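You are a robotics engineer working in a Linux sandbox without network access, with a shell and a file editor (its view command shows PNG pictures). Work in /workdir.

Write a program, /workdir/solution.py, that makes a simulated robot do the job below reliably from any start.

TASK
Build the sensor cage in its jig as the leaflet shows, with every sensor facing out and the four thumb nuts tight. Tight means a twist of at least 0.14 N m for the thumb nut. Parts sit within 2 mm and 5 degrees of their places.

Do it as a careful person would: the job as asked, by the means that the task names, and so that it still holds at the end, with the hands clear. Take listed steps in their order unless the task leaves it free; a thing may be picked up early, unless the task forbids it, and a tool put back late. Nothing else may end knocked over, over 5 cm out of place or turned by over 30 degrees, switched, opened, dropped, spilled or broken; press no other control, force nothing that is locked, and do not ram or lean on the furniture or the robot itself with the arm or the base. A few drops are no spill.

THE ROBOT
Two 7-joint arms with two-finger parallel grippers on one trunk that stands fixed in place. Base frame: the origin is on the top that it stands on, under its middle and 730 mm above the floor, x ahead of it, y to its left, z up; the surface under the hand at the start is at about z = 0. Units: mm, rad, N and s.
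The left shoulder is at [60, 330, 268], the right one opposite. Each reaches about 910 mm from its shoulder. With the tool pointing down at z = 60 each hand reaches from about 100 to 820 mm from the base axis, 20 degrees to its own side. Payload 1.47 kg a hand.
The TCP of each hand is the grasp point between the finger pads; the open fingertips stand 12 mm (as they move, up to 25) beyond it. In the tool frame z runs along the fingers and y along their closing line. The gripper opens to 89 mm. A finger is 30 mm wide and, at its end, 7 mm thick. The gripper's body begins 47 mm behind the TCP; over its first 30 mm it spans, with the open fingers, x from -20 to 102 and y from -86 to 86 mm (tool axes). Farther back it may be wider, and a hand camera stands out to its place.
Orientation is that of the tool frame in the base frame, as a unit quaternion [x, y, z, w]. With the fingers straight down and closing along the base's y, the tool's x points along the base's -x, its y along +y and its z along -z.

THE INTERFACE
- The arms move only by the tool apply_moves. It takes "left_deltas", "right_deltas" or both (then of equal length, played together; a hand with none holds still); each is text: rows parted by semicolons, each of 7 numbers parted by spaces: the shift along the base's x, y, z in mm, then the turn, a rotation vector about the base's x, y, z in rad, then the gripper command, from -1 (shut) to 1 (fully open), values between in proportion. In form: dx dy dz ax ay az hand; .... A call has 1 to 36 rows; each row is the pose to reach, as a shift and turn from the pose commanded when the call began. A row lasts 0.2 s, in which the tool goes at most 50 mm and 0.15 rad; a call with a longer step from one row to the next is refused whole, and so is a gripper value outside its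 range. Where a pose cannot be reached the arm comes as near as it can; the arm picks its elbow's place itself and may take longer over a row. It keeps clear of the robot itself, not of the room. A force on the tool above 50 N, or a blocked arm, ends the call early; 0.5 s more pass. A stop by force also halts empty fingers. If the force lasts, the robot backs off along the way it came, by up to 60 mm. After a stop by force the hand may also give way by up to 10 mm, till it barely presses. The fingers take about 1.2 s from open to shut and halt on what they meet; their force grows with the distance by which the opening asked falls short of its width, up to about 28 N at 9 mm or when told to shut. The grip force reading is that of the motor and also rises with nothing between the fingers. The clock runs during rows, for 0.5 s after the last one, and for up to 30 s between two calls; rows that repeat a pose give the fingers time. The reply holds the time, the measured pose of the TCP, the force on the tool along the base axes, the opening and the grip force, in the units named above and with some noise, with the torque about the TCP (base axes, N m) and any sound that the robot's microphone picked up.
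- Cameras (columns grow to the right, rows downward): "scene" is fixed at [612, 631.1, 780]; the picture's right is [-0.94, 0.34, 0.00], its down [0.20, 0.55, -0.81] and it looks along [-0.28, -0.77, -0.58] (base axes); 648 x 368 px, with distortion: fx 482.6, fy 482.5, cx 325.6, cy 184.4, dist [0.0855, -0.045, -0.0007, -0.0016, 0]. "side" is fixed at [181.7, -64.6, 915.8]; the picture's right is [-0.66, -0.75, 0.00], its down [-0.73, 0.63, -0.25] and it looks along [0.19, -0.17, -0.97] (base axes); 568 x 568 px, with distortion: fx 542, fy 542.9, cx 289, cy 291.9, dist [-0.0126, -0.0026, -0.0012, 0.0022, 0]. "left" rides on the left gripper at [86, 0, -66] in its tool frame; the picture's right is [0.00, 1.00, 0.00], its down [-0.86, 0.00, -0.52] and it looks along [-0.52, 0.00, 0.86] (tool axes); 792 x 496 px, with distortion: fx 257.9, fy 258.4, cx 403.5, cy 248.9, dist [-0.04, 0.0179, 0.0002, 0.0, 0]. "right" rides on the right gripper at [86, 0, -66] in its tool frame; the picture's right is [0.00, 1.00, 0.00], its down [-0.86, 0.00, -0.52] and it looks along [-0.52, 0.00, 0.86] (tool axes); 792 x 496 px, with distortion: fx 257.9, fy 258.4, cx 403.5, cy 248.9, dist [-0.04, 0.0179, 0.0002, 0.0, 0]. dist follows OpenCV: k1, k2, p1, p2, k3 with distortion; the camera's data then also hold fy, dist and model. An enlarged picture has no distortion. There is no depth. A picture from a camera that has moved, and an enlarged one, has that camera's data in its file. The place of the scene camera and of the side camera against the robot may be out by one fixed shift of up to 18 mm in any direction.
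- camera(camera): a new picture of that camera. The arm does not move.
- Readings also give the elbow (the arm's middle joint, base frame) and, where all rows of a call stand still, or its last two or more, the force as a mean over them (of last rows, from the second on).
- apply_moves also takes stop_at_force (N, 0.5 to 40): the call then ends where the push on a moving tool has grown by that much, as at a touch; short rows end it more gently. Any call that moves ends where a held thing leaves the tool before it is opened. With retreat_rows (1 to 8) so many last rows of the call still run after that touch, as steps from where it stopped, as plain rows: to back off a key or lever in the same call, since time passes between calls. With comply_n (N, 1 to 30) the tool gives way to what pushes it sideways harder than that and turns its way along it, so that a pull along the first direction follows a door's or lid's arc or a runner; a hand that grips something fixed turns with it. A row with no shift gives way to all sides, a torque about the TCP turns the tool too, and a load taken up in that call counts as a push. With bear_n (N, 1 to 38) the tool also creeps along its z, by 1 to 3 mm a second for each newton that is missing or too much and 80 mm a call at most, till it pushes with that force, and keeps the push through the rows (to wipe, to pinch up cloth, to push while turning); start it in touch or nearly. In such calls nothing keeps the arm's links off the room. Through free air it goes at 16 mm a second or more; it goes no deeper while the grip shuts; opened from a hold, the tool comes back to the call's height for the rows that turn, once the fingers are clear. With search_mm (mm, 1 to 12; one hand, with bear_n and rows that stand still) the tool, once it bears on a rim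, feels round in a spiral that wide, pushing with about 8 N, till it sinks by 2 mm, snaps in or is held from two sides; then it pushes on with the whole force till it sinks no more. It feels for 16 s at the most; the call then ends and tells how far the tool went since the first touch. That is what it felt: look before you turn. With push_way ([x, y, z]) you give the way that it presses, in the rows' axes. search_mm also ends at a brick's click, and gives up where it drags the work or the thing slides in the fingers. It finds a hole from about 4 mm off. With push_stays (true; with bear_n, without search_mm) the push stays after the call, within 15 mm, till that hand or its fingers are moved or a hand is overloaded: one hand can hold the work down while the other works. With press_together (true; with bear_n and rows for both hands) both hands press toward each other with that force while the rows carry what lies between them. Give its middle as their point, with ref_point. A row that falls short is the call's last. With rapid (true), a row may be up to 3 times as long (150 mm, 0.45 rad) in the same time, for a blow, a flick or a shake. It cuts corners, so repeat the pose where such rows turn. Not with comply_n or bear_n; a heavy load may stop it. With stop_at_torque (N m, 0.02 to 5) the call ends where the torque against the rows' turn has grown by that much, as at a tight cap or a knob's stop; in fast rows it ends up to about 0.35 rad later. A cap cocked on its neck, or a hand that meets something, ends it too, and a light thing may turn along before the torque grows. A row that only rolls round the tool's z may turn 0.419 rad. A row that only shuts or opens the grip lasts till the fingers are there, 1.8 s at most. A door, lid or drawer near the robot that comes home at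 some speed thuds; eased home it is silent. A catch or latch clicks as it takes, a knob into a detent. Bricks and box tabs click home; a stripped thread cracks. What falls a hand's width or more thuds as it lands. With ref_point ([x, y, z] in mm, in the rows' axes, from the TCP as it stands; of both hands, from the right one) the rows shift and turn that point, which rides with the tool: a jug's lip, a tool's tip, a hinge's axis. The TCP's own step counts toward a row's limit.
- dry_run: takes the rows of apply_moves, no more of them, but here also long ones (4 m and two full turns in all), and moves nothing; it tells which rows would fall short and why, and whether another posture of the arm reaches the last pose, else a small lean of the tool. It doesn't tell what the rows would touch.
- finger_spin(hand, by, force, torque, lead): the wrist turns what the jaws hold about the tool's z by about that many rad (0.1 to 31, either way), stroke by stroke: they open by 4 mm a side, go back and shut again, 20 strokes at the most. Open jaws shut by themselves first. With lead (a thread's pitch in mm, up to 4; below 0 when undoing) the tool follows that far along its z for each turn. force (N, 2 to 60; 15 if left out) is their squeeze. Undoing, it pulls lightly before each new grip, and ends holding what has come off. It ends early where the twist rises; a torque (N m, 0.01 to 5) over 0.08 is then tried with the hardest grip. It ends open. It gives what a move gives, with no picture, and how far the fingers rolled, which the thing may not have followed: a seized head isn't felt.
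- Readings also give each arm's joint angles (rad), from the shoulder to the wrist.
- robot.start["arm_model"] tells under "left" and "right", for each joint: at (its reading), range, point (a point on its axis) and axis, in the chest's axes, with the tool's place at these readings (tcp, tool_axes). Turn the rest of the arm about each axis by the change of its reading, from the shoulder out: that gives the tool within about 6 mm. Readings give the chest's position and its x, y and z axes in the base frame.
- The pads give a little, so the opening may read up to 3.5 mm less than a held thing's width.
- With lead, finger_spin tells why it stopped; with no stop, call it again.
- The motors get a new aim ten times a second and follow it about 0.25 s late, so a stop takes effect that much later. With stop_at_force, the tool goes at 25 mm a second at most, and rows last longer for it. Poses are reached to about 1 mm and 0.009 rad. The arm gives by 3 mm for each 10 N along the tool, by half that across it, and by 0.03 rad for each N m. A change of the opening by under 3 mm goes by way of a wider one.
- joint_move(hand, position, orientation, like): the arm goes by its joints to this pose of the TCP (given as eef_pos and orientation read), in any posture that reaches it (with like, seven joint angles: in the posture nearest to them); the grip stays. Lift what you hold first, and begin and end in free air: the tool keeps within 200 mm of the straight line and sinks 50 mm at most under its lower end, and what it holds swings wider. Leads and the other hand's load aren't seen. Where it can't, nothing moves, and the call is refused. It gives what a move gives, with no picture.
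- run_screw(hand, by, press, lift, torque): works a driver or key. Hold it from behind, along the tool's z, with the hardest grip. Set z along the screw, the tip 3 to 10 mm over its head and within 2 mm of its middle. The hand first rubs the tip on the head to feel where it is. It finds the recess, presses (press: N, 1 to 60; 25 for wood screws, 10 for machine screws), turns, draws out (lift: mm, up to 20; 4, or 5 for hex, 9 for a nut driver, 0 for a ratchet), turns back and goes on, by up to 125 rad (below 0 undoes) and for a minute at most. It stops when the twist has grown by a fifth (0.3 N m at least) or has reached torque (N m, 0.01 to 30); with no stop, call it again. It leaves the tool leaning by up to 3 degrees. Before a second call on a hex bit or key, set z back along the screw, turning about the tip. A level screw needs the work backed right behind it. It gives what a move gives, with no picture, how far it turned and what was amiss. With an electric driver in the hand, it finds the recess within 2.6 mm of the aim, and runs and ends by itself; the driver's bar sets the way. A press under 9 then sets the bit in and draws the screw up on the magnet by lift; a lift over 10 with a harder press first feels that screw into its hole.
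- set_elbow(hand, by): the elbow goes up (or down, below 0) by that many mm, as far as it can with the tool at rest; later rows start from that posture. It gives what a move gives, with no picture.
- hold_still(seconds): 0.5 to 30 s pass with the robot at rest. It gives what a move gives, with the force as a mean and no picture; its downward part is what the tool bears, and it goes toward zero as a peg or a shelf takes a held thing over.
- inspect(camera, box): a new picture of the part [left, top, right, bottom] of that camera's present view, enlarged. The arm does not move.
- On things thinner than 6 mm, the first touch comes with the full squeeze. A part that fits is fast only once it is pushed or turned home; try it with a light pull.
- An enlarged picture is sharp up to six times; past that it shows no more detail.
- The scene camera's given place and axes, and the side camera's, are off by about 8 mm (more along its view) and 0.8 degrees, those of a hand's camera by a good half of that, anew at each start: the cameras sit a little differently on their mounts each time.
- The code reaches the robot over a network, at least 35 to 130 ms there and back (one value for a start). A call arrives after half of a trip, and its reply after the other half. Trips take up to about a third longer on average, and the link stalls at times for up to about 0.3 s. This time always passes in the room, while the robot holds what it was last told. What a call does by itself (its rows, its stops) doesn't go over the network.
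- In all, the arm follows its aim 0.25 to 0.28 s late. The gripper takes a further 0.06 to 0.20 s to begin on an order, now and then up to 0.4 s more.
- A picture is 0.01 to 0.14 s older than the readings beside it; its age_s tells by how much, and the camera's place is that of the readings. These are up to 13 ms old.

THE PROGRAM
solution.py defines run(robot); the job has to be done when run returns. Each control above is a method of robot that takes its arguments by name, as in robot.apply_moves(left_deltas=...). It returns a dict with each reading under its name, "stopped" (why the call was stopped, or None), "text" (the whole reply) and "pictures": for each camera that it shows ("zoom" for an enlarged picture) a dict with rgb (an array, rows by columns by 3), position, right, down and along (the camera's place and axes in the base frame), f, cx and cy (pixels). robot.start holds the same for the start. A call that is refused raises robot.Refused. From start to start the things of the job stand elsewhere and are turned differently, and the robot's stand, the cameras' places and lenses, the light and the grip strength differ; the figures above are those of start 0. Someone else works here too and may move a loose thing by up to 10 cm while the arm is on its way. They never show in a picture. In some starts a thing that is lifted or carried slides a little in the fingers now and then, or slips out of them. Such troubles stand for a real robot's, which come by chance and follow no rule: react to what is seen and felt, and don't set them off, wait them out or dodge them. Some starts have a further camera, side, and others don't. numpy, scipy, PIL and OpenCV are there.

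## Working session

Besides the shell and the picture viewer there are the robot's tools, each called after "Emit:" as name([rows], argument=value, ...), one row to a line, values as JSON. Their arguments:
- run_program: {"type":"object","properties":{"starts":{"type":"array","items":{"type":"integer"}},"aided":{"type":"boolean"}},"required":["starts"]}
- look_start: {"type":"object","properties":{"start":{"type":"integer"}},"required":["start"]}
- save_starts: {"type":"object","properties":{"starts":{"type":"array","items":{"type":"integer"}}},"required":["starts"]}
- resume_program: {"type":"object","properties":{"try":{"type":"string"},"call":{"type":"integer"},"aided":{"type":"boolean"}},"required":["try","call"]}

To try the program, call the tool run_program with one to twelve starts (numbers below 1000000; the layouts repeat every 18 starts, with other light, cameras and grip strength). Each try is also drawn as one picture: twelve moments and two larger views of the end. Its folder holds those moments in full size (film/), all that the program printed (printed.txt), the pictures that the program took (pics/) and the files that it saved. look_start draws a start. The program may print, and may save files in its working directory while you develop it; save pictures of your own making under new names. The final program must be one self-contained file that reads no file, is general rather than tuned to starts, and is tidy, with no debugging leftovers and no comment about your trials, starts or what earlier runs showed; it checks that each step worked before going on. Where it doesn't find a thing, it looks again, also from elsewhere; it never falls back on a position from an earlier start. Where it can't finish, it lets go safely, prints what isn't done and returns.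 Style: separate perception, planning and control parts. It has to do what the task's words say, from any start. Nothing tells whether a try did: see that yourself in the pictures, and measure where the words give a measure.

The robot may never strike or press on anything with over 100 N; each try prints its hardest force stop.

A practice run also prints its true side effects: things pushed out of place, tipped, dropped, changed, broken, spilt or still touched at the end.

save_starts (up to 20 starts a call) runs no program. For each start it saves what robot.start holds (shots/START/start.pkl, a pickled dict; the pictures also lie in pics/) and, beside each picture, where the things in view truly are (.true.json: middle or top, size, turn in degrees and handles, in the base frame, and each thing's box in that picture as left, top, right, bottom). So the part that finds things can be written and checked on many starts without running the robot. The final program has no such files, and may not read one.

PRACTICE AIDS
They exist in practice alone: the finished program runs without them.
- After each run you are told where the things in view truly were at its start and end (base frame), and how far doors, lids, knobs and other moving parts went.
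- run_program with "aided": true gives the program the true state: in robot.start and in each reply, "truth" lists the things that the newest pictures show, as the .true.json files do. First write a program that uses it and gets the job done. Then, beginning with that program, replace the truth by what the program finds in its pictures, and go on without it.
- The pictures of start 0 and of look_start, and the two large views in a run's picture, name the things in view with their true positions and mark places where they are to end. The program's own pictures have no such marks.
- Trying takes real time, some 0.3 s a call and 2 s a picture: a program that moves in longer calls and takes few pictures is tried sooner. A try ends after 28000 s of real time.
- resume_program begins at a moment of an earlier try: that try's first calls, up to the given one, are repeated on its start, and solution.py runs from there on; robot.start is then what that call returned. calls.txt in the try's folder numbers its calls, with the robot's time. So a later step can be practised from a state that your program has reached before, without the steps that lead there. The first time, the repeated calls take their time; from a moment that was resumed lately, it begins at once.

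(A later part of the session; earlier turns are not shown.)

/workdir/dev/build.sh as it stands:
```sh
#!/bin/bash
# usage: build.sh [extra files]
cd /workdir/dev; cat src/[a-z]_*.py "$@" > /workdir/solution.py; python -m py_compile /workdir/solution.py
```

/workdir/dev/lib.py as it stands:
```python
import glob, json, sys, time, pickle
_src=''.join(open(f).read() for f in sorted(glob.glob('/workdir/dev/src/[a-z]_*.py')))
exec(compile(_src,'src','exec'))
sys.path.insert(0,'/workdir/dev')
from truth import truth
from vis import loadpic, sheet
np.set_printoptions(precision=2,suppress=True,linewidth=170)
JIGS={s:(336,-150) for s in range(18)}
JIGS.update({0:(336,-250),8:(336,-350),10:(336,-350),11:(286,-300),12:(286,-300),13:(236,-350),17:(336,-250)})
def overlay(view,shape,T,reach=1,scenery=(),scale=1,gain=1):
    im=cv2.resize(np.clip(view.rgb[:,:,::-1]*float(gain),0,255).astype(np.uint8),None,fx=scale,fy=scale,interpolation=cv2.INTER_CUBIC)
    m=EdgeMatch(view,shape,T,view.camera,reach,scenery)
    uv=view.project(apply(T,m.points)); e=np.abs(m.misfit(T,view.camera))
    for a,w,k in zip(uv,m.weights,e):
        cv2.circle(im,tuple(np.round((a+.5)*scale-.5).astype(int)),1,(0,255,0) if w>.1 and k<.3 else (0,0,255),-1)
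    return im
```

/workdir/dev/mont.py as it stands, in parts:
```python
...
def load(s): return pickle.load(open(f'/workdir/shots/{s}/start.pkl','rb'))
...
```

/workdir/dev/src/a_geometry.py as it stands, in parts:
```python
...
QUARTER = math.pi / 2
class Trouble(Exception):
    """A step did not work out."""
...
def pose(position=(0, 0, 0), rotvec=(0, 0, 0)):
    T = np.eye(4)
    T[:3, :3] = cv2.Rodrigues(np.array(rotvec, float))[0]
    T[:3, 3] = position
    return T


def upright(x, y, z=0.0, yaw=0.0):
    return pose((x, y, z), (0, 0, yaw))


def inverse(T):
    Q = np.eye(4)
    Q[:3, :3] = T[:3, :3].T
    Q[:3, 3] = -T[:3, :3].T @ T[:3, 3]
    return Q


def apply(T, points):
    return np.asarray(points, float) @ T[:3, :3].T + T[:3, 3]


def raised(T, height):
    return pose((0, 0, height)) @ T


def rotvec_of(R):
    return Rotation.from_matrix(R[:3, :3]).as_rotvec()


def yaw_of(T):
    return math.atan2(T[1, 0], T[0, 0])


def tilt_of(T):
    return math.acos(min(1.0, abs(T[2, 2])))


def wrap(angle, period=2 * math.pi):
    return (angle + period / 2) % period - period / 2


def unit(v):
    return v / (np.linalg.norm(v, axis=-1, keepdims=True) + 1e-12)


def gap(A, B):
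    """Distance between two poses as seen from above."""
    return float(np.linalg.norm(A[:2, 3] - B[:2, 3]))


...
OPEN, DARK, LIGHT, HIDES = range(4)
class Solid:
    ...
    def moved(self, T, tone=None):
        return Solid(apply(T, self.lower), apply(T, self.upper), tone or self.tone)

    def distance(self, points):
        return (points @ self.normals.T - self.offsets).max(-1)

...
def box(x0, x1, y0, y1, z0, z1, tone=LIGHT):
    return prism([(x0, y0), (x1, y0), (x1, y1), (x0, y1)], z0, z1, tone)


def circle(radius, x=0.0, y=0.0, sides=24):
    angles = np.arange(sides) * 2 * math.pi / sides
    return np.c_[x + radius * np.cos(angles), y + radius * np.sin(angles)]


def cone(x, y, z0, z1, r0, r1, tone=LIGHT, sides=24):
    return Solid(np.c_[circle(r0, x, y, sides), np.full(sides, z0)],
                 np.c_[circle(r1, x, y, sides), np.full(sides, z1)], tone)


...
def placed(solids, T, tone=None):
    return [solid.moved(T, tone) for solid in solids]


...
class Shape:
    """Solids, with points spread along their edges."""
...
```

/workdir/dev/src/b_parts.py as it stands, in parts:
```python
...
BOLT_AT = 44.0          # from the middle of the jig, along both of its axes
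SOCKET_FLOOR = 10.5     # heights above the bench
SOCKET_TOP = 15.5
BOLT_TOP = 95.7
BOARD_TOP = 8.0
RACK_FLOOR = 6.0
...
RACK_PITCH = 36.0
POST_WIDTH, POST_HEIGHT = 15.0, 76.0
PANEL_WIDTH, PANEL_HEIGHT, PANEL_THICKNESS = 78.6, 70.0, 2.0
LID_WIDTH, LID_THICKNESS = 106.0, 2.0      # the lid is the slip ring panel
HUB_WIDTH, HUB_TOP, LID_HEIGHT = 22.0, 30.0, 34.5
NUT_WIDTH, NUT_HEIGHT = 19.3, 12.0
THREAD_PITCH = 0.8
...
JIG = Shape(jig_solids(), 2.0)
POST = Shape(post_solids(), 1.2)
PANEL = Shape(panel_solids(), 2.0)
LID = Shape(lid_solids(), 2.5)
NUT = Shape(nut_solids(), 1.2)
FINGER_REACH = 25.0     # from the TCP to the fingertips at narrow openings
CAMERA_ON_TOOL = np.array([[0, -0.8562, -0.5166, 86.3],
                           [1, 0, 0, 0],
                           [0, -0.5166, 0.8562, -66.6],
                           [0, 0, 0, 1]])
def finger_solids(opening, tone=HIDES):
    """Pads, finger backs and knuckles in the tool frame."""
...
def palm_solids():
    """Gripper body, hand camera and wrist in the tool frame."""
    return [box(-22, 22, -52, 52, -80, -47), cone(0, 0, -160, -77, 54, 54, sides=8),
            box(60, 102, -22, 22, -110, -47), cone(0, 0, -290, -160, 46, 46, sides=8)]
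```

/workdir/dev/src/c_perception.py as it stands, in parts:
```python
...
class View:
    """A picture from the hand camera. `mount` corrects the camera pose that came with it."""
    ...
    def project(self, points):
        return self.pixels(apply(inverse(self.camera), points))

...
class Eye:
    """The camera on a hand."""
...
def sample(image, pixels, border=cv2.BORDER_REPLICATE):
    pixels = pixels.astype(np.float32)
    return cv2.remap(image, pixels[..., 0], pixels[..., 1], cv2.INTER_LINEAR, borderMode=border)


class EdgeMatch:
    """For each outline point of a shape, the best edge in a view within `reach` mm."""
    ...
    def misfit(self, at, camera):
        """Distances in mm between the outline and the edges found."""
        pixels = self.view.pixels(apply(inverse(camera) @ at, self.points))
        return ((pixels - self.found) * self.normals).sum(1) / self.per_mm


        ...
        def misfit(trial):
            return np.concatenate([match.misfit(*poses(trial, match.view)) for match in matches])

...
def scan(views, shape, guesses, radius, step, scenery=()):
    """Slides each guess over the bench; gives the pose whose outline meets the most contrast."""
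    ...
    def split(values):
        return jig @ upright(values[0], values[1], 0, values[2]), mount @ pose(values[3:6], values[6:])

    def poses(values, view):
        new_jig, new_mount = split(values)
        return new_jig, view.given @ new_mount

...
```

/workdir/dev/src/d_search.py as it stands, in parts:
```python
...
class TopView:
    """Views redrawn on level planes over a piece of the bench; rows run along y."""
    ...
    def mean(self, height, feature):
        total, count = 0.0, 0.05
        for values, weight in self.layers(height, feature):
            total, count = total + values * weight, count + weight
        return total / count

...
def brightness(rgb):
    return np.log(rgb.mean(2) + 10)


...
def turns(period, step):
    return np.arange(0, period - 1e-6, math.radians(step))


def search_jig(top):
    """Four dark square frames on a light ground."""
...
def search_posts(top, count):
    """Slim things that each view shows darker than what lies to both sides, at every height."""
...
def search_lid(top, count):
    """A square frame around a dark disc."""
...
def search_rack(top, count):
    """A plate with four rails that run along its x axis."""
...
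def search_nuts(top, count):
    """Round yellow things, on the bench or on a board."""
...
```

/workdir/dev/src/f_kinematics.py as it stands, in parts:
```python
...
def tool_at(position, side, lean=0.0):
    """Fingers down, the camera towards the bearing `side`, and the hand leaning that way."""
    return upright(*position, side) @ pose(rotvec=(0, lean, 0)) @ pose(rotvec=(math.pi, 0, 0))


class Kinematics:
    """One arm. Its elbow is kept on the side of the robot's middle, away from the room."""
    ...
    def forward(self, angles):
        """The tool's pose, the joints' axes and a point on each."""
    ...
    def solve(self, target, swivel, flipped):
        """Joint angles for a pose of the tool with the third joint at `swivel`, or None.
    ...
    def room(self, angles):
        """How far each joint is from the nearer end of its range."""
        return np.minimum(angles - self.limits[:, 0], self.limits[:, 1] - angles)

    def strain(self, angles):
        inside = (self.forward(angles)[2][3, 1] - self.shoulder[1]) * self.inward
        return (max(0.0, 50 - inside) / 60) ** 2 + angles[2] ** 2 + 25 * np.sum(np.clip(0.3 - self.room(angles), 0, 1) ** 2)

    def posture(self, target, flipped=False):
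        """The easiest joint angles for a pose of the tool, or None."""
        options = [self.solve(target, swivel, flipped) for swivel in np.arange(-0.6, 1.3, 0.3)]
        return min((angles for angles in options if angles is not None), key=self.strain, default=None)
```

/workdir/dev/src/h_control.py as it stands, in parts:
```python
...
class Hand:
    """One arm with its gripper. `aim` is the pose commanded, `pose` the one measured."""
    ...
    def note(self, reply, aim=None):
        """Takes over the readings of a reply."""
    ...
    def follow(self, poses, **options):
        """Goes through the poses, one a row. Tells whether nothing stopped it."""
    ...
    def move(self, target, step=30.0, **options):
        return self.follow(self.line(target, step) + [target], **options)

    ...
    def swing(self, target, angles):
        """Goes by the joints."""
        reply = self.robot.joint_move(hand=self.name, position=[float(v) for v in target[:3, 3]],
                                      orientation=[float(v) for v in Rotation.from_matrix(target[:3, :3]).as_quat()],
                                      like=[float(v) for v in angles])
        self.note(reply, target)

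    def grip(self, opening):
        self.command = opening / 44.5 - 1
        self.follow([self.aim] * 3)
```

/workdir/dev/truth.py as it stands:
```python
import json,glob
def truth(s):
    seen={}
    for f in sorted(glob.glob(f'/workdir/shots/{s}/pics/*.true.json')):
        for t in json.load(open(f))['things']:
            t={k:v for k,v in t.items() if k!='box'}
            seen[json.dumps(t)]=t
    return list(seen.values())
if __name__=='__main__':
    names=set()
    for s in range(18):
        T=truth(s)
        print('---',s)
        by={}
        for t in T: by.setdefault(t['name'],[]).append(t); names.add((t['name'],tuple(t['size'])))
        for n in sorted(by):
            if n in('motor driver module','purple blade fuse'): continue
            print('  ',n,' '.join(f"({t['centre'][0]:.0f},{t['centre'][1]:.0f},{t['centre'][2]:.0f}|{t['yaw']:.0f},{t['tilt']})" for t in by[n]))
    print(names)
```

```bash
cd /workdir/dev; python - <<'E'
s=open('src/f_kinematics.py').read()
i=s.index('    def strain(')
s=s[:i]+'''    def strain(self, angles):
        inside = (self.forward(angles)[2][3, 1] - self.shoulder[1]) * self.inward
        elbow = (inside - np.clip(inside, 50, 110)) / 45
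        return elbow ** 2 + 0.7 * angles[2] ** 2 + 25 * np.sum(np.clip(0.25 - self.room(angles), 0, 1) ** 2)

    def posture(self, target, flipped=False):
        """The easiest joint angles for a pose of the tool, or None."""
        swivels = np.arange(0.3, 1.4, 0.15) if flipped else np.arange(-0.6, 1.3, 0.3)
        options = [self.solve(target, swivel, flipped) for swivel in swivels]
        options = [angles for angles in options if angles is not None and (angles[4] < -2) == flipped]
        return min(options, key=self.strain, default=None)

    def radius(self, point):
        return float(np.linalg.norm((point - self.shoulder)[:2]))

    def outward(self, point, radius):
        """The point, pushed away from the column to at least that radius."""
        push = max(0.0, radius / self.radius(point) - 1)
        return point + push * (point - self.shoulder) * (1, 1, 0)


def is_flipped(angles):
    return angles[5] < 0


'''
open('src/f_kinematics.py','w').write(s)
E
cat > src/e_kinds.py <<'E'
# ======================================================================================
# The kinds of parts: how each is recognised, where it is held and where it belongs
# ======================================================================================

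def corners(jig, height):
    return [jig @ upright(0, 0, 0, k * QUARTER) @ upright(BOLT_AT, BOLT_AT, height) for k in range(4)]


class Kind:
    sides = 4           # ways to hold a part, and ways in which it fits its seat
    leans = (0.0,)
    look_turn = 0.7     # the camera swings this far to both sides of a part to locate it
    slack = 12          # how far a guess may be off
    spread = (3, 3, 4, 0.02, 0.02, 0.1)

    def bounds(self, part, margin=0.0):
        points = self.shape.points
        low, high = points.min(0) - margin, points.max(0) + margin
        return apply(part, list(itertools.product(*zip(low, high))))

    def variants(self, guess):
        return [guess]

    def grasps(self, part):
        """(cost, pose of the tool) for each way to hold the part."""
        return [(3 * lean, part @ tool_at((0, 0, self.grip_height + FINGER_REACH + 17 * lean), side, lean))
                for lean in self.leans for side in np.arange(self.sides) * 2 * math.pi / self.sides]

    def seatings(self, seat):
        return [seat @ upright(0, 0, 0, k * QUARTER) for k in range(4)]


class Post(Kind):
    name, shape, thickness, opening = 'corner post', POST, POST_WIDTH, 28
    grip_height = POST_HEIGHT - 30
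    entry = BOLT_TOP - SOCKET_FLOOR
    stand_in = [box(-7.4, 7.4, -7.4, 7.4, 0, POST_HEIGHT, DARK)]

    def guesses(self, top):
        return [upright(x, y, BOARD_TOP) for score, x, y, _ in search_posts(top, 8) if score > 0.25]

    def variants(self, guess):
        return [guess @ upright(0, 0, 0, yaw) for yaw in turns(QUARTER, 15)]

    def seats(self, jig):
        return corners(jig, SOCKET_FLOOR)


class Panel(Kind):
    """Once its sensor has been found, a panel's y axis points to that side."""

    name, shape, thickness, opening = 'sensor panel', PANEL, PANEL_THICKNESS, 16
    sides, look_turn, slack = 2, 1.1, 7
    spread = (2, 2, 1, 0.04, 0.01, 0.04)
    grip_height = PANEL_HEIGHT - 17
    entry = SOCKET_FLOOR + POST_HEIGHT - SOCKET_TOP
    stand_in = [box(-39.3, 39.3, -1, 1, 0, PANEL_HEIGHT, HIDES)]

    def guesses(self, top):
        _, x, y, yaw = search_rack(top, 1)[0]
        return [upright(x, y, RACK_FLOOR, yaw) @ upright(0, (k - 1.5) * RACK_PITCH) for k in range(4)]

    def variants(self, guess):
        return [guess @ pose(rotvec=(tilt, 0, yaw)) for tilt in (-0.035, 0, 0.035) for yaw in (-0.03, 0.03)]

    def seats(self, jig):
        return [jig @ upright(0, 0, 0, k * QUARTER) @ upright(0, BOLT_AT, SOCKET_TOP) for k in range(4)]

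    def seatings(self, seat):
        return [seat]


class Lid(Kind):
    name, shape, thickness, opening = 'slip ring panel', LID, HUB_WIDTH, 38
    sides, leans, slack = 16, (0.0, 0.3), 8
    spread = (3, 3, 2, 0.02, 0.02, 0.05)
    grip_height = 8.0
    entry = BOLT_TOP - SOCKET_FLOOR - POST_HEIGHT
    stand_in = [box(-53, 53, -53, 53, 0, LID_THICKNESS, HIDES), cone(0, 0, 2, LID_HEIGHT, 11, 11, HIDES, 8)]

    def guesses(self, top):
        return [upright(x, y, 0, yaw) for score, x, y, yaw in search_lid(top, 2) if score > 0.15]

    def variants(self, guess):
        return [guess @ upright(0, 0, 0, yaw) for yaw in (-0.04, 0, 0.04)]

    def seats(self, jig):
        return [raised(jig, SOCKET_FLOOR + POST_HEIGHT)]


class Nut(Kind):
    name, shape, thickness, opening = 'thumb nut', NUT, NUT_WIDTH, 29
    sides, leans, slack = 16, (0.0, 0.3), 7
    spread = (3, 3, 4, 0.06, 0.06, 0)
    grip_height = 2.5
    entry = BOLT_TOP - SOCKET_FLOOR - POST_HEIGHT - LID_THICKNESS
    stand_in = [cone(0, 0, 0, NUT_HEIGHT, 9.6, 9.6, HIDES, 8)]

    def guesses(self, top):
        return [upright(x, y) for score, x, y, _ in search_nuts(top, 8) if score > 0.25]

    def variants(self, guess):
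        return [upright(*guess[:2, 3], foot) for foot in (0, BOARD_TOP)]

    def seats(self, jig):
        return corners(jig, SOCKET_FLOOR + POST_HEIGHT + LID_THICKNESS)

    def seatings(self, seat):
        return [seat @ upright(0, 0, 0, yaw) for yaw in turns(2 * math.pi, 20)]


def sensor_evidence(views, panel):
    """Above zero where the middle of the panel's +y face is more speckled than that of the other."""
    x, z = np.meshgrid(np.arange(-11, 11, 0.3), np.arange(-6, 6, 0.6) + PANEL_HEIGHT / 2)
    total = 0.0
    for view in views:
        face = np.sign(apply(inverse(panel), view.camera[:3, 3])[1])
        points = apply(panel, np.dstack([x, np.full(x.shape, 2.0 * face), z]))
        patch = brightness(sample(view.rgb, view.project(points)).astype(np.float32))
        total += face * np.abs(patch - cv2.blur(patch, (15, 1))).mean()
    return total


'''
E
sed -i '$d' src/e_kinds.py
cat > src/g_planner.py <<'E'
# ======================================================================================
# Planning: choosing among poses of the hand
# ======================================================================================

CLEAR_HEIGHT = 150.0    # above everything on the bench


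class Planner:
    """Keeps the hand off known things, and its bulk towards the hub, a free place over the jig."""

    def __init__(self, kinematics):
        self.kinematics = kinematics
        self.column = cone(*kinematics.shoulder[:2], 0, 330, 62, 62, sides=16)
        self.hub = kinematics.shoulder * (1, 1, 0) + (280, 100 * kinematics.inward, 0)
        self.fingers = Shape(finger_solids(30, LIGHT), 8).points
        self.palm = Shape(palm_solids(), 10).points

    def risk(self, tool, obstacles):
        """The cost of having the hand at this pose; infinite where it would hit something."""
        points = apply(tool, np.vstack([self.fingers, self.palm]))
        cost = 0.0
        for solid, berth in [(self.column, 40.0)] + [(solid, 12.0) for solid in obstacles]:
            clearance = solid.distance(points).min()
            cost += math.inf if clearance < 1 else 2 * max(0.0, 1 - clearance / berth) ** 2
        camera = apply(tool, CAMERA_ON_TOOL[:3, 3])
        return cost + (max(0.0, np.linalg.norm((camera - self.hub)[:2]) - 150) / 90) ** 2

    @staticmethod
    def above(tool, height):
        """The pose drawn back along the fingers up to that height."""
        return tool @ pose((0, 0, min(0.0, (height - tool[2, 3]) / tool[2, 2])))

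    def approach(self, poses):
        """(strain, joint angles at the first pose) for going through the poses without a change of posture."""
        best = (math.inf, None)
        for flipped in (False, True):
            postures = []
            while len(postures) < len(poses) and all(angles is not None for angles in postures):
                postures.append(self.kinematics.posture(poses[len(postures)], flipped))
            if any(angles is None for angles in postures) or np.ptp([angles[6] for angles in postures]) > 3:
                continue
            strain = max(self.kinematics.strain(angles) for angles in postures) + 1.0 * flipped
            best = min(best, (strain, postures[0]), key=lambda option: option[0])
            if strain < 1:
                break
        return best

    def ranked(self, options, obstacles):
        """Gives the feasible options, best first.

        An option is (cost, visits, payload), and a visit the poses gone through at one place.
        Yields the payload with the joint angles in which its first visit begins.
        """
        waiting = [(cost + sum(self.risk(visit[-1], obstacles) for visit in visits), visits, payload)
                   for cost, visits, payload in options]
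        waiting = sorted((option for option in waiting if option[0] < math.inf), key=lambda option: -option[0])
        ready = []
        while waiting or ready:
            if ready and (not waiting or ready[-1][0] < waiting[-1][0] + 0.6):
                yield ready.pop()[1:]
                continue
            cost, visits, payload = waiting.pop()
            approaches = [self.approach(visit) for visit in visits]
            cost += sum(strain for strain, _ in approaches)
            if cost < math.inf:
                ready = sorted(ready + [(cost, payload, approaches[0][1])], key=lambda option: -option[0])

    def route(self, start, goal, height):
        """Postures to go through. Wide turns of the wrist are made at the hub."""
        arm = self.kinematics
        flips = is_flipped(start) != is_flipped(goal)
        ends = [arm.forward(angles)[0][:3, 3] for angles in (start, goal)]
        roomy = all(arm.radius(end) > 270 and np.linalg.norm((end - self.hub)[:2]) < 130 for end in ends)
        if not flips and (roomy or abs(goal[6] - start[6]) < 1.0):
            return []
        hub = tool_at((*self.hub[:2], max(height, 260 * flips)), QUARTER)
        first, last = (np.r_[arm.posture(hub, is_flipped(angles))[:6], angles[6]] for angles in (start, goal))
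        return list(np.linspace(first, last, 6 if flips else 2))


E
cat > src/i_task.py <<'E'
# ======================================================================================
# The job
# ======================================================================================

class Builder:
    def __init__(self, robot):
        self.robot = robot
        self.hand, self.idle_hand = Hand(robot, 'right'), Hand(robot, 'left')
        self.eye, self.planner = Eye(robot, self.hand), Planner(self.hand.kinematics)
        self.kinds = [Post(), Panel(), Lid(), Nut()]
        self.jig, self.top = None, None
        self.loose = {kind: None for kind in self.kinds}
        self.fitted = {kind: [] for kind in self.kinds}
        self.hang = FINGER_REACH

    # ---------------------------------------------------------------- getting about

    @property
    def height(self):
        return CLEAR_HEIGHT + self.hang

    def travel(self, target, angles):
        hand = self.hand
        if hand.pose[2, 3] < self.height - 3:
            hand.move(self.planner.above(hand.aim, self.height))
        for waypoint in self.planner.route(hand.angles, angles, max(self.height, target[2, 3])):
            hand.swing(hand.kinematics.forward(waypoint)[0], waypoint)
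        hand.swing(target, angles)
        if hand.stopped:
            raise Trouble(f'the arm was stopped: {hand.stopped}')

    def go_to(self, target):
        """Tells whether the hand got to that pose in free air."""
        angles = self.planner.approach([target])[1]
        if angles is None:
            return False
        try:
            self.travel(target, angles)
        except self.robot.Refused:
            return False
        return True

    def obstacles(self, but=None):
        solids = [box(-72, 72, -72, 72, 0, 9).moved(self.jig), box(-55, 55, -55, 55, 0, BOLT_TOP).moved(self.jig)]
        for kind, parts in self.loose.items():
            solids += [solid for part in parts or () if but is None or gap(part, but) > 16
                       for solid in placed(kind.stand_in, part)]
        return solids

    def scenery(self, but):
        known = [(kind, part) for kind in self.kinds for part in (self.loose[kind] or []) + self.fitted[kind]]
        return [solid for kind, part in known if 16 < gap(part, but) < 130 for solid in placed(kind.stand_in, part)]

    # ---------------------------------------------------------------- looking round

    def get_ready(self):
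        left, right = self.idle_hand, self.hand
        rest = tool_at(left.kinematics.shoulder * (1, 1, 0) + (290, -30, 330), math.pi - 0.5)
        left.swing(rest, left.kinematics.posture(rest))
        right.grip(4)
        angles = right.kinematics.posture(tool_at((*self.planner.hub[:2], 320), QUARTER))
        angles[6] = right.angles[6]
        right.swing(right.kinematics.forward(angles)[0], angles)

    def ring(self, centre, height, bearings):
        """Takes the hand over a place, with the camera at each bearing from straight out."""
        reach = centre - self.hand.kinematics.shoulder
        for bearing in sorted(bearings, key=lambda bearing: bearing * np.sign(self.hand.angles[6])):
            if self.go_to(tool_at((*centre[:2], height), math.atan2(reach[1], reach[0]) + bearing)):
                yield bearing

    def survey(self):
        views = [self.eye.wide() for _ in self.ring(self.planner.hub, 310, np.arange(-2.5, 2.6, 1.0))]
        self.top = TopView(views, self.planner.hub[:2] - (420, 340), self.planner.hub[:2] + (280, 360), 2.0)
        self.loose = {kind: None for kind in self.kinds}
        return views

    def find_jig(self):
        eye, arm = self.eye, self.hand.kinematics
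        hub = self.planner.hub
        score, x, y, _ = search_jig(TopView([eye.wide()], hub[:2] - 300, hub[:2] + 300, 2.0))[0]
        centre = np.array([x, y, 0])
        self.planner.hub = arm.outward(centre, 300)
        views = self.survey()
        found = [search_jig(TopView([view], centre[:2] - 110, centre[:2] + 110, 1.5))[0] for view in views]
        seen = [(view, upright(x, y, 0, wrap(yaw, QUARTER))) for view, (score, x, y, yaw) in zip(views, found) if score > 0.15]
        wide, sightings = zip(*seen)
        self.jig, eye.mount, support = calibrate(wide, sightings[0], eye.mount, (4, 3, 2, 1.5), sightings)
        outline = apply(self.jig, list(itertools.product((-56, 56), (-56, 56), (SOCKET_FLOOR, BOLT_TOP))))
        close = []
        for height, bearings in ((260, (-1, 1)), (175, (-2, 0, 2))):
            close += [eye.close(outline) for _ in self.ring(arm.outward(self.jig[:3, 3], 240), height, bearings)]
        self.jig, eye.mount, support = calibrate(close, self.jig, eye.mount, (2, 1, 0.6, 0.4))
        for view in views:
            view.mount = eye.mount

    # ---------------------------------------------------------------- picking

    def grasp_plans(self, kind, part, seat=None):
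        options = []
        for cost, grasp in kind.grasps(part):
            visits = [[self.planner.above(grasp, self.height), grasp]]
            options.append((cost, visits, grasp))
        return self.planner.ranked(options, self.obstacles(part))

    def examine(self, kind, guess):
        plan = next(self.grasp_plans(kind, guess), None)
        if plan is None:
            return None
        top = self.planner.above(plan[0], self.height)
        views = []
        for turn in (-kind.look_turn, kind.look_turn):
            if self.go_to(top @ upright(0, 0, 0, turn)):
                views.append(self.eye.close(kind.bounds(guess, kind.slack + 4)))
        scenery = self.scenery(guess)
        part = scan(views, kind.shape, kind.variants(guess), kind.slack, 1.2, scenery)
        part, support = fit(views, kind.shape, part, kind.spread, (2.5, 1.5, 1, 0.6), scenery)
        if isinstance(kind, Panel) and sensor_evidence(views, part) < 0:
            part = part @ upright(0, 0, 0, math.pi)
        return (part, views) if support > 0.4 else None

    def find(self, kind):
        if self.loose[kind] is None:
            self.loose[kind] = [guess for guess in kind.guesses(self.top) if gap(guess, self.jig) > 80]
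        guesses = self.loose[kind]
        while guesses:
            found = self.examine(kind, guesses[0])
            guesses.pop(0)
            if found:
                return found
        raise Trouble(f'no {kind.name} found')

    def pick(self, kind, part, views, seat):
        hand = self.hand
        grasp, angles = next(self.grasp_plans(kind, part, seat))
        hold = inverse(grasp) @ part
        self.travel(self.planner.above(grasp, self.height), angles)
        hand.command = kind.opening / 44.5 - 1
        top = apply(part, kind.shape.points)[:, 2].max()
        hand.move(self.planner.above(grasp, top + FINGER_REACH + 28))
        views = views + [self.eye.close(kind.bounds(part, 6))]
        part, support = fit(views, kind.shape, part, np.array(kind.spread) / 2, (1.5, 1, 0.6), self.scenery(part))
        grasp = part @ inverse(hold)
        if isinstance(kind, (Post, Panel)):
            grasp = tool_at(grasp[:3, 3], yaw_of(grasp))
            grasp[:3, 3] = apply(part, (0, 0, kind.grip_height + 12)) + (0, 0, FINGER_REACH - 12)
        hand.move(self.planner.above(grasp, top + FINGER_REACH + 8))
        hand.move(grasp, 4, stop_at_force=6)
        hand.grip(0)
        hold = inverse(hand.pose) @ part
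        hold[1, 3] = 0
        if isinstance(kind, (Post, Panel)):
            hold[:3, :3] = np.round(hold[:3, :3])
        self.hang = max(FINGER_REACH, apply(hold, kind.shape.points)[:, 2].max())
        hand.move(raised(hand.aim, 20), 4)
        hand.move(self.planner.above(hand.aim, self.height))
        self.in_hand(kind, hold)
        return hold

    def in_hand(self, kind, hold):
        part = self.hand.pose @ hold
        view = self.eye.close(kind.bounds(part, 6))
        part = view.tool @ hold
        fit([view], kind.shape, part, (1, 1, 1, 0.02, 0.02, 0.02), (2, 1, 0.6))

    # ---------------------------------------------------------------- placing

    def place(self, kind, hold, seat):
        hand = self.hand
        goals = [seating @ inverse(hold) for seating in kind.seatings(seat)]
        options = [(0, [[raised(goal, self.height - goal[2, 3]), goal]], goal) for goal in goals]
        goal, angles = next(self.planner.ranked(options, []))
        self.travel(raised(goal, self.height - goal[2, 3]), angles)
        hand.move(raised(goal, kind.entry + 12))
        self.in_hand(kind, hold)
        hand.move(raised(goal, kind.entry + 3), 4)
        for offset in [(0, 0), (0, 0.6), (0, -0.6), (0.8, 0), (-0.8, 0), (0, 1.2), (0, -1.2)]:
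            aim = goal @ pose((*offset, 0))
            hand.move(raised(aim, kind.entry + 2), 2)
            hand.move(raised(aim, kind.entry - 6), 0.7, stop_at_force=5)
            if isinstance(kind, Nut) or hand.pose[2, 3] - goal[2, 3] < kind.entry - 4:
                break
        if isinstance(kind, Nut):
            self.in_hand(kind, hold)
            for _ in range(4):
                reply = self.robot.finger_spin(hand=hand.name, by=31, force=15, torque=0.22, lead=THREAD_PITCH)
                hand.note(reply)
                self.eye.close(kind.bounds(seat, 12))
                if 'twist' in reply['text'].split('time:')[0] and 'no stop' not in reply['text']:
                    break
        else:
            if kind.entry > 20:
                hand.move(raised(goal, 8), 4, stop_at_force=12)
            hand.move(raised(goal, -4), 1, stop_at_force=10)
            hand.follow([hand.aim] * 3)
        hand.grip(kind.opening)
        self.hang = FINGER_REACH
        hand.move(raised(hand.aim, self.height - hand.aim[2, 3]))
        view = self.eye.close(kind.bounds(seat, 10))
        part, support = fit([view], kind.shape, seat, (1, 1, 2, 0.01, 0.01, 0.04), (2, 1, 0.6), self.scenery(seat))
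        self.fitted[kind].append(part)

    def build(self):
        self.get_ready()
        self.find_jig()
        for kind in self.kinds:
            for seat in kind.seats(self.jig):
                part, views = self.find(kind)
                self.place(kind, self.pick(kind, part, views, seat), seat)


def run(robot):
    Builder(robot).build()
E
cat > dbg.py <<'E'


# ---------------------------------------------------------------- dev only
import time as _time, pickle as _pickle, sys as _sys, traceback as _tb
np.set_printoptions(precision=2, suppress=True, linewidth=220)
_LOG = []
_N = [0]
def _log(*a):
    _LOG.append(' '.join(str(x) for x in a))
    with open('log.txt', 'a') as f: f.write(_LOG[-1] + '\n')
def _p(T):
    return f'{T[:3,3]} yaw {math.degrees(yaw_of(T)):.1f} up {np.degrees(T[:2,2]*np.sign(T[2,2]))}'
def _who():
    return '>'.join(f.name for f in _tb.extract_stack()[:-2] if f.name in _NAMES)
_NAMES = {n for n in dir(Builder) if not n.startswith('__')} - {'build'}
class _Spy:
    def __init__(s, robot): s._r = robot; s.start = robot.start; s.Refused = robot.Refused
    def __getattr__(s, name):
        def call(**kw):
            opts = {k: v for k, v in kw.items() if not k.endswith('deltas') and k not in ('hand', 'camera', 'orientation', 'like', 'position')}
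            try: r = getattr(s._r, name)(**kw)
            except s._r.Refused as e:
                _log('--', name, 'REFUSED', _who(), e, np.array(kw.get('position', 0)), np.array(kw.get('like', 0))); raise
            _N[0] += 1
            if name == 'dry_run': _log(_N[0], name, r['text'][:200]); return r
            if name in ('camera', 'inspect'):
                for p in r['pictures'].values(): p['n'] = _N[0]
                _log(_N[0], name, _who()); return r
            f = r.get('right_mean force', r['right_contact_force'])
            head = r['text'].split('time:')[0].strip().replace('\n', ' ')[:400]
            extra = [l for l in r['text'].split('\n') if 'sound' in l.lower() or 'heard' in l.lower()]
            _log(_N[0], f"{r['time']:.0f}s", name[:5], _who(), opts or '', np.array(r['right_eef_pos']), 'F', np.array(f), 'T', np.array(r['right_ft_torque']),
                 'w', r['right_width'], r['right_grasp_force'], 'el', int(r['right_elbow'][1]), np.array(r['right_joint angles']) if name == 'joint_move' else '', r['stopped'] or '', head, *extra)
            return r
        return call
_View = View.__init__
def _vi(s, picture, *a): _View(s, picture, *a); s.n = picture.get('n', 0)
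View.__init__ = _vi
def _overlay(view, shape, T, scenery):
    im = view.rgb[:, :, ::-1].astype(np.float32); im = (255 * (im / 255) ** 0.7).astype(np.uint8).copy()
    m = EdgeMatch(view, shape, T, view.camera, 0.6, scenery)
    if len(m.points):
        for a, w, k in zip(view.project(apply(T, m.points)), m.weights, np.abs(m.misfit(T, view.camera))):
            cv2.circle(im, tuple(np.round(a).astype(int)), 2, (0, 255, 0) if w > .1 and k < .3 else (0, 0, 255), -1)
    return im
_fit = fit; _K = [0]
def fit(views, shape, guess, spread, reaches, scenery=()):
    T, sup = _fit(views, shape, guess, spread, reaches, scenery)
    D = inverse(guess) @ T; _K[0] += 1
    name = {id(POST): 'post', id(PANEL): 'panel', id(LID): 'lid', id(NUT): 'nut', id(JIG): 'jig'}.get(id(shape), 'other')
    _log('   FIT', _K[0], name, _who(), [v.n for v in views], _p(T), 'moved', D[:3, 3], np.degrees(rotvec_of(D)), f'sup {sup:.2f}')
    cv2.imwrite(f'fit{_K[0]:03d}.jpg', np.hstack([_overlay(v, shape, T, scenery)[:496] for v in views[-3:]]), [cv2.IMWRITE_JPEG_QUALITY, 80])
    return T, sup
_cal = calibrate
def calibrate(views, *a):
    J, M, sup = _cal(views, *a)
    _log('   CAL', len(views), _p(J), 'mount', M[:3, 3], np.degrees(rotvec_of(M)), f'sup {sup:.2f}')
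    _pickle.dump((J, M), open('cal.pkl', 'wb'))
    return J, M, sup
_se = sensor_evidence
def sensor_evidence(views, panel):
    e = _se(views, panel); _log('   SENSOR', round(float(e), 3)); return e
_Trouble = Trouble.__init__
def _ti(s, *a): _Trouble(s, *a); _log('   TROUBLE', _who(), *a)
Trouble.__init__ = _ti
_run = run
def run(robot):
    t = _time.time()
    try: _run(_Spy(robot))
    except Exception:
        _log(_tb.format_exc()); print(_tb.format_exc()[-400:])
    print('real', round(_time.time() - t), 's; troubles', sum('TROUBLE' in l for l in _LOG))
E
./build.sh dbg.py; tail -5 src/e_kinds.py; cat > t7.py <<'E'
from lib import *
st=pickle.load(open('/workdir/shots/13/start.pkl','rb'))
K=Kinematics(st,'right'); P=Planner(K)
for hub in [(336,-150,0),(336,-350,0),(359,-364,0),(357,-290,0)]:
    P.hub=np.array(hub,float)
    for fl in (False,True):
        for z in (175,230,260): print(hub,fl,z,K.posture(tool_at((*hub[:2],z),QUARTER),fl))
def dip(a,b):
    q0,q1=K.posture(tool_at(a,1.5)),K.posture(tool_at(b,1.5))
    T=[K.forward(q)[0] for q in np.linspace(q0,q1,11)]
    print(a,b,min(t[2,3] for t in T).round(),max(t[2,3] for t in T).round(),round(max(tilt_of(t) for t in T),2))
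for b in [(520,80,175),(520,-540,175),(107,-6,175),(264,-545,175),(230,-234,175)]: dip((336,-150,175),b); dip((336,-350,175),b)
dip((107,-6,175),(520,-540,175))
E
python t7.py
```

```text
        patch = brightness(sample(view.rgb, view.project(points)).astype(np.float32))
        total += face * np.abs(patch - cv2.blur(patch, (15, 1))).mean()
    return total


(336, -150, 0) False 175 [-0.05 -0.5   0.6   2.6   0.33  1.   -1.27]
(336, -150, 0) False 230 [-0.12 -0.6   0.6   2.48  0.35  1.19 -1.31]
(336, -150, 0) False 260 [-0.16 -0.63  0.6   2.41  0.35  1.29 -1.33]
(336, -150, 0) True 175 None
(336, -150, 0) True 230 None
(336, -150, 0) True 260 None
(336, -350, 0) False 175 [-0.38 -0.66  0.3   2.75  0.21  1.04 -1.82]
(336, -350, 0) False 230 [-0.43 -0.73  0.3   2.63  0.21  1.23 -1.85]
(336, -350, 0) False 260 [-0.46 -0.74  0.3   2.55  0.21  1.32 -1.86]
(336, -350, 0) True 175 [-1.45 -0.26  1.2   2.3  -2.84 -0.96  1.14]
(336, -350, 0) True 230 [-1.38 -0.35  1.05  2.2  -2.81 -1.14  1.07]
(336, -350, 0) True 260 [-1.49 -0.47  1.05  2.15 -2.71 -1.27  0.94]
(359, -364, 0) False 175 [-0.43 -0.56  0.3   2.69  0.19  1.   -1.84]
(359, -364, 0) False 230 [-0.46 -0.62  0.3   2.57  0.19  1.18 -1.86]
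(359, -364, 0) False 260 [-0.49 -0.64  0.3   2.49  0.19  1.28 -1.87]
(359, -364, 0) True 175 None
(359, -364, 0) True 230 [-1.45 -0.19  1.2   2.1  -2.95 -1.11  1.23]
(359, -364, 0) True 260 [-1.57 -0.32  1.2   2.05 -2.83 -1.23  1.07]
(357, -290, 0) False 175 [-0.18 -0.56  0.3   2.69  0.19  1.   -1.6 ]
(357, -290, 0) False 230 [-0.22 -0.63  0.3   2.57  0.19  1.19 -1.61]
(357, -290, 0) False 260 [-0.24 -0.65  0.3   2.49  0.19  1.28 -1.62]
(357, -290, 0) True 175 None
(357, -290, 0) True 230 [-1.22 -0.21  1.2   2.11 -2.93 -1.12  1.45]
(357, -290, 0) True 260 [-1.37 -0.37  1.2   2.06 -2.78 -1.24  1.26]
(336, -150, 175) (520, 80, 175) 175.0 226.0 0.08
(336, -350, 175) (520, 80, 175) 175.0 226.0 0.01
(336, -150, 175) (520, -540, 175) 175.0 206.0 0.2
(336, -350, 175) (520, -540, 175) 175.0 202.0 0.18
(336, -150, 175) (107, -6, 175) 175.0 180.0 0.01
(336, -350, 175) (107, -6, 175) 175.0 186.0 0.02
(336, -150, 175) (264, -545, 175) 175.0 182.0 0.02
(336, -350, 175) (264, -545, 175) 175.0 177.0 0.01
(336, -150, 175) (230, -234, 175) 175.0 185.0 0.03
(336, -350, 175) (230, -234, 175) 175.0 185.0 0.01
(107, -6, 175) (520, -540, 175) 175.0 247.0 0.29
```

```bash
cd /workdir/dev; python - <<'E'
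s=open('src/g_planner.py').read()
i=s.index('        hub = tool_at((*self.hub')
s=s[:i]+'''        first, last = (np.r_[self.at_hub(is_flipped(angles))[:6], angles[6]] for angles in (start, goal))
        return list(np.linspace(first, last, 6 if flips else 2))

    def at_hub(self, flipped):
        arm, place = self.kinematics, self.hub + (0, 0, 260)
        if flipped:
            place[:2] = arm.shoulder[:2] + 250 * unit((place - arm.shoulder)[:2])
        return arm.posture(tool_at(place, QUARTER * arm.inward), flipped)


'''
s=s.replace("def route(self, start, goal, height):","def route(self, start, goal):")
open('src/g_planner.py','w').write(s)
s=open('src/i_task.py').read()
s=s.replace("self.planner.route(hand.angles, angles, max(self.height, target[2, 3]))","self.planner.route(hand.angles, angles)")
open('src/i_task.py','w').write(s)
E
./build.sh dbg.py
```

```text
(no output)
```

Emit:
run_program(starts=[4,13])

```text
start 4: the program ran to its end; ended at 523 s after 281 calls; force stops 1, the hardest at 55 N; side effects: none; picture: runs/010_start4/film.png
truly, at the start (base frame, mm): corner post middle [307.0, 34.0, 46.0], turned -85.0 degrees; sensor panel middle [413.0, -292.0, 41.0], turned -110.0 degrees; corner post middle [311.0, -14.0, 46.0], turned -85.0 degrees; sensor panel middle [447.0, -304.0, 41.0], turned -110.0 degrees; corner post middle [359.0, 38.0, 46.0], turned -85.0 degrees; sensor panel middle [481.0, -317.0, 41.0], turned -110.0 degrees; corner post middle [363.0, -10.0, 46.0], turned -85.0 degrees; sensor panel middle [515.0, -329.0, 41.0], turned -110.0 degrees; slip ring panel middle [246.0, -350.0, 17.0], turned -96.0 degrees; thumb nut middle [231.0, -138.0, 6.0], turned -45.0 degrees; thumb nut middle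 [304.0, -252.0, 6.0], turned -82.0 degrees; thumb nut middle [206.0, 92.0, 6.0], turned -110.0 degrees; thumb nut middle [150.0, -265.0, 6.0], turned -156.0 degrees; panel rack middle [467.0, -312.0, 10.0], turned -110.0 degrees; cage base middle [336.0, -150.0, 52.0], turned -90.0 degrees; tape measure middle [516.0, -435.0, 33.0], turned -170.0 degrees
truly, at the end (base frame, mm): corner post middle [292.0, -106.0, 48.0], turned -90.0 degrees; sensor panel middle [382.0, -149.0, 50.0], turned 90.0 degrees; corner post middle [292.0, -194.0, 48.0], turned 1.0 degrees; sensor panel middle [335.0, -196.0, 50.0], turned -1.0 degrees; corner post middle [333.0, -155.0, 48.0], turned -122.0 degrees; sensor panel middle [290.0, -149.0, 50.0], turned -90.0 degrees; corner post middle [380.0, -194.0, 48.0], turned 89.0 degrees; sensor panel middle [336.0, -104.0, 50.0], turned 180.0 degrees; slip ring panel middle [246.0, -350.0, 17.0], turned -96.0 degrees; thumb nut middle [231.0, -138.0, 6.0], turned -45.0 degrees; thumb nut middle [304.0, -252.0, 6.0], turned -82.0 degrees; thumb nut middle [206.0, 92.0, 6.0], turned -110.0 degrees; thumb nut middle [150.0, -265.0, 6.0], turned -156.0 degrees; panel rack middle [462.0, -310.0, 10.0], turned -110.0 degrees; cage base middle [336.0, -150.0, 52.0], turned -90.0 degrees; tape measure middle [516.0, -435.0, 33.0], turned -170.0 degrees
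  File "solution.py", line 1081, in go_to
    self.travel(target, angles)
    ~~~~~~~~~~~^^^^^^^^^^^^^^^^
  File "solution.py", line 1073, in travel
    raise Trouble(f'the arm was stopped: {hand.stopped}')
<run_path>.Trouble: the arm was stopped: stopped (right hand): the force on the tool passed its limit at 55 N (the readings are from after the stop); the commanded pose is now the measured one

real 586 s; troubles 1

start 13: the program ran to its end; ended at 24 s after 16 calls; force stops 0; side effects: none; picture: runs/010_start13/film.png
truly, at the start (base frame, mm): corner post middle [220.0, -169.0, 46.0], turned -71.0 degrees; sensor panel middle [332.0, -472.0, 41.0], turned -96.0 degrees; corner post middle [235.0, -214.0, 46.0], turned -71.0 degrees; sensor panel middle [368.0, -476.0, 41.0], turned -96.0 degrees; corner post middle [269.0, -152.0, 46.0], turned -71.0 degrees; sensor panel middle [404.0, -480.0, 41.0], turned -96.0 degrees; corner post middle [284.0, -198.0, 46.0], turned -71.0 degrees; sensor panel middle [440.0, -484.0, 41.0], turned -96.0 degrees; slip ring panel middle [6.0, -526.0, 17.0], turned -130.0 degrees; thumb nut middle [366.0, -350.0, 6.0], turned -20.0 degrees; thumb nut middle [31.0, -238.0, 6.0], turned -100.0 degrees; thumb nut middle [427.0, -224.0, 6.0], turned 168.0 degrees; thumb nut middle [362.0, -188.0, 6.0], turned -126.0 degrees; panel rack middle [389.0, -478.0, 10.0], turned -96.0 degrees; tape measure middle [416.0, -635.0, 33.0], turned -170.0 degrees; cage leaflet middle [593.0, -338.0, 133.0], turned -91.0 degrees
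truly, at the end (base frame, mm): corner post middle [220.0, -169.0, 46.0], turned -71.0 degrees; sensor panel middle [332.0, -472.0, 41.0], turned -96.0 degrees; corner post middle [235.0, -214.0, 46.0], turned -71.0 degrees; sensor panel middle [368.0, -476.0, 41.0], turned -96.0 degrees; corner post middle [269.0, -152.0, 46.0], turned -71.0 degrees; sensor panel middle [404.0, -480.0, 41.0], turned -96.0 degrees; corner post middle [284.0, -198.0, 46.0], turned -71.0 degrees; sensor panel middle [440.0, -484.0, 41.0], turned -96.0 degrees; slip ring panel middle [6.0, -526.0, 17.0], turned -130.0 degrees; thumb nut middle [366.0, -350.0, 6.0], turned -20.0 degrees; thumb nut middle [31.0, -238.0, 6.0], turned -100.0 degrees; thumb nut middle [427.0, -224.0, 6.0], turned 168.0 degrees; thumb nut middle [362.0, -188.0, 6.0], turned -126.0 degrees; cage leaflet middle [593.0, -338.0, 133.0], turned -91.0 degrees; radio controller middle [323.0, 405.0, 17.0], turned -90.0 degrees; drive board leaflet middle [590.0, 210.0, 133.0], turned -90.0 degrees
325, in run
    try: _run(_Spy(robot))
         ~~~~^^^^^^^^^^^^^
  File "solution.py", line 1256, in run
    Builder(robot).build()
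    ~~~~~~~~~~~~~~~~~~~~^^
  File "solution.py", line 1248, in build
    self.find_jig()
    ~~~~~~~~~~~~~^^
  File "solution.py", line 1130, in find_jig
    wide, sightings = zip(*seen)
    ^^^^^^^^^^^^^^^
ValueError: not enough values to unpack (expected 2, got 0)

real 33 s; troubles 0
```

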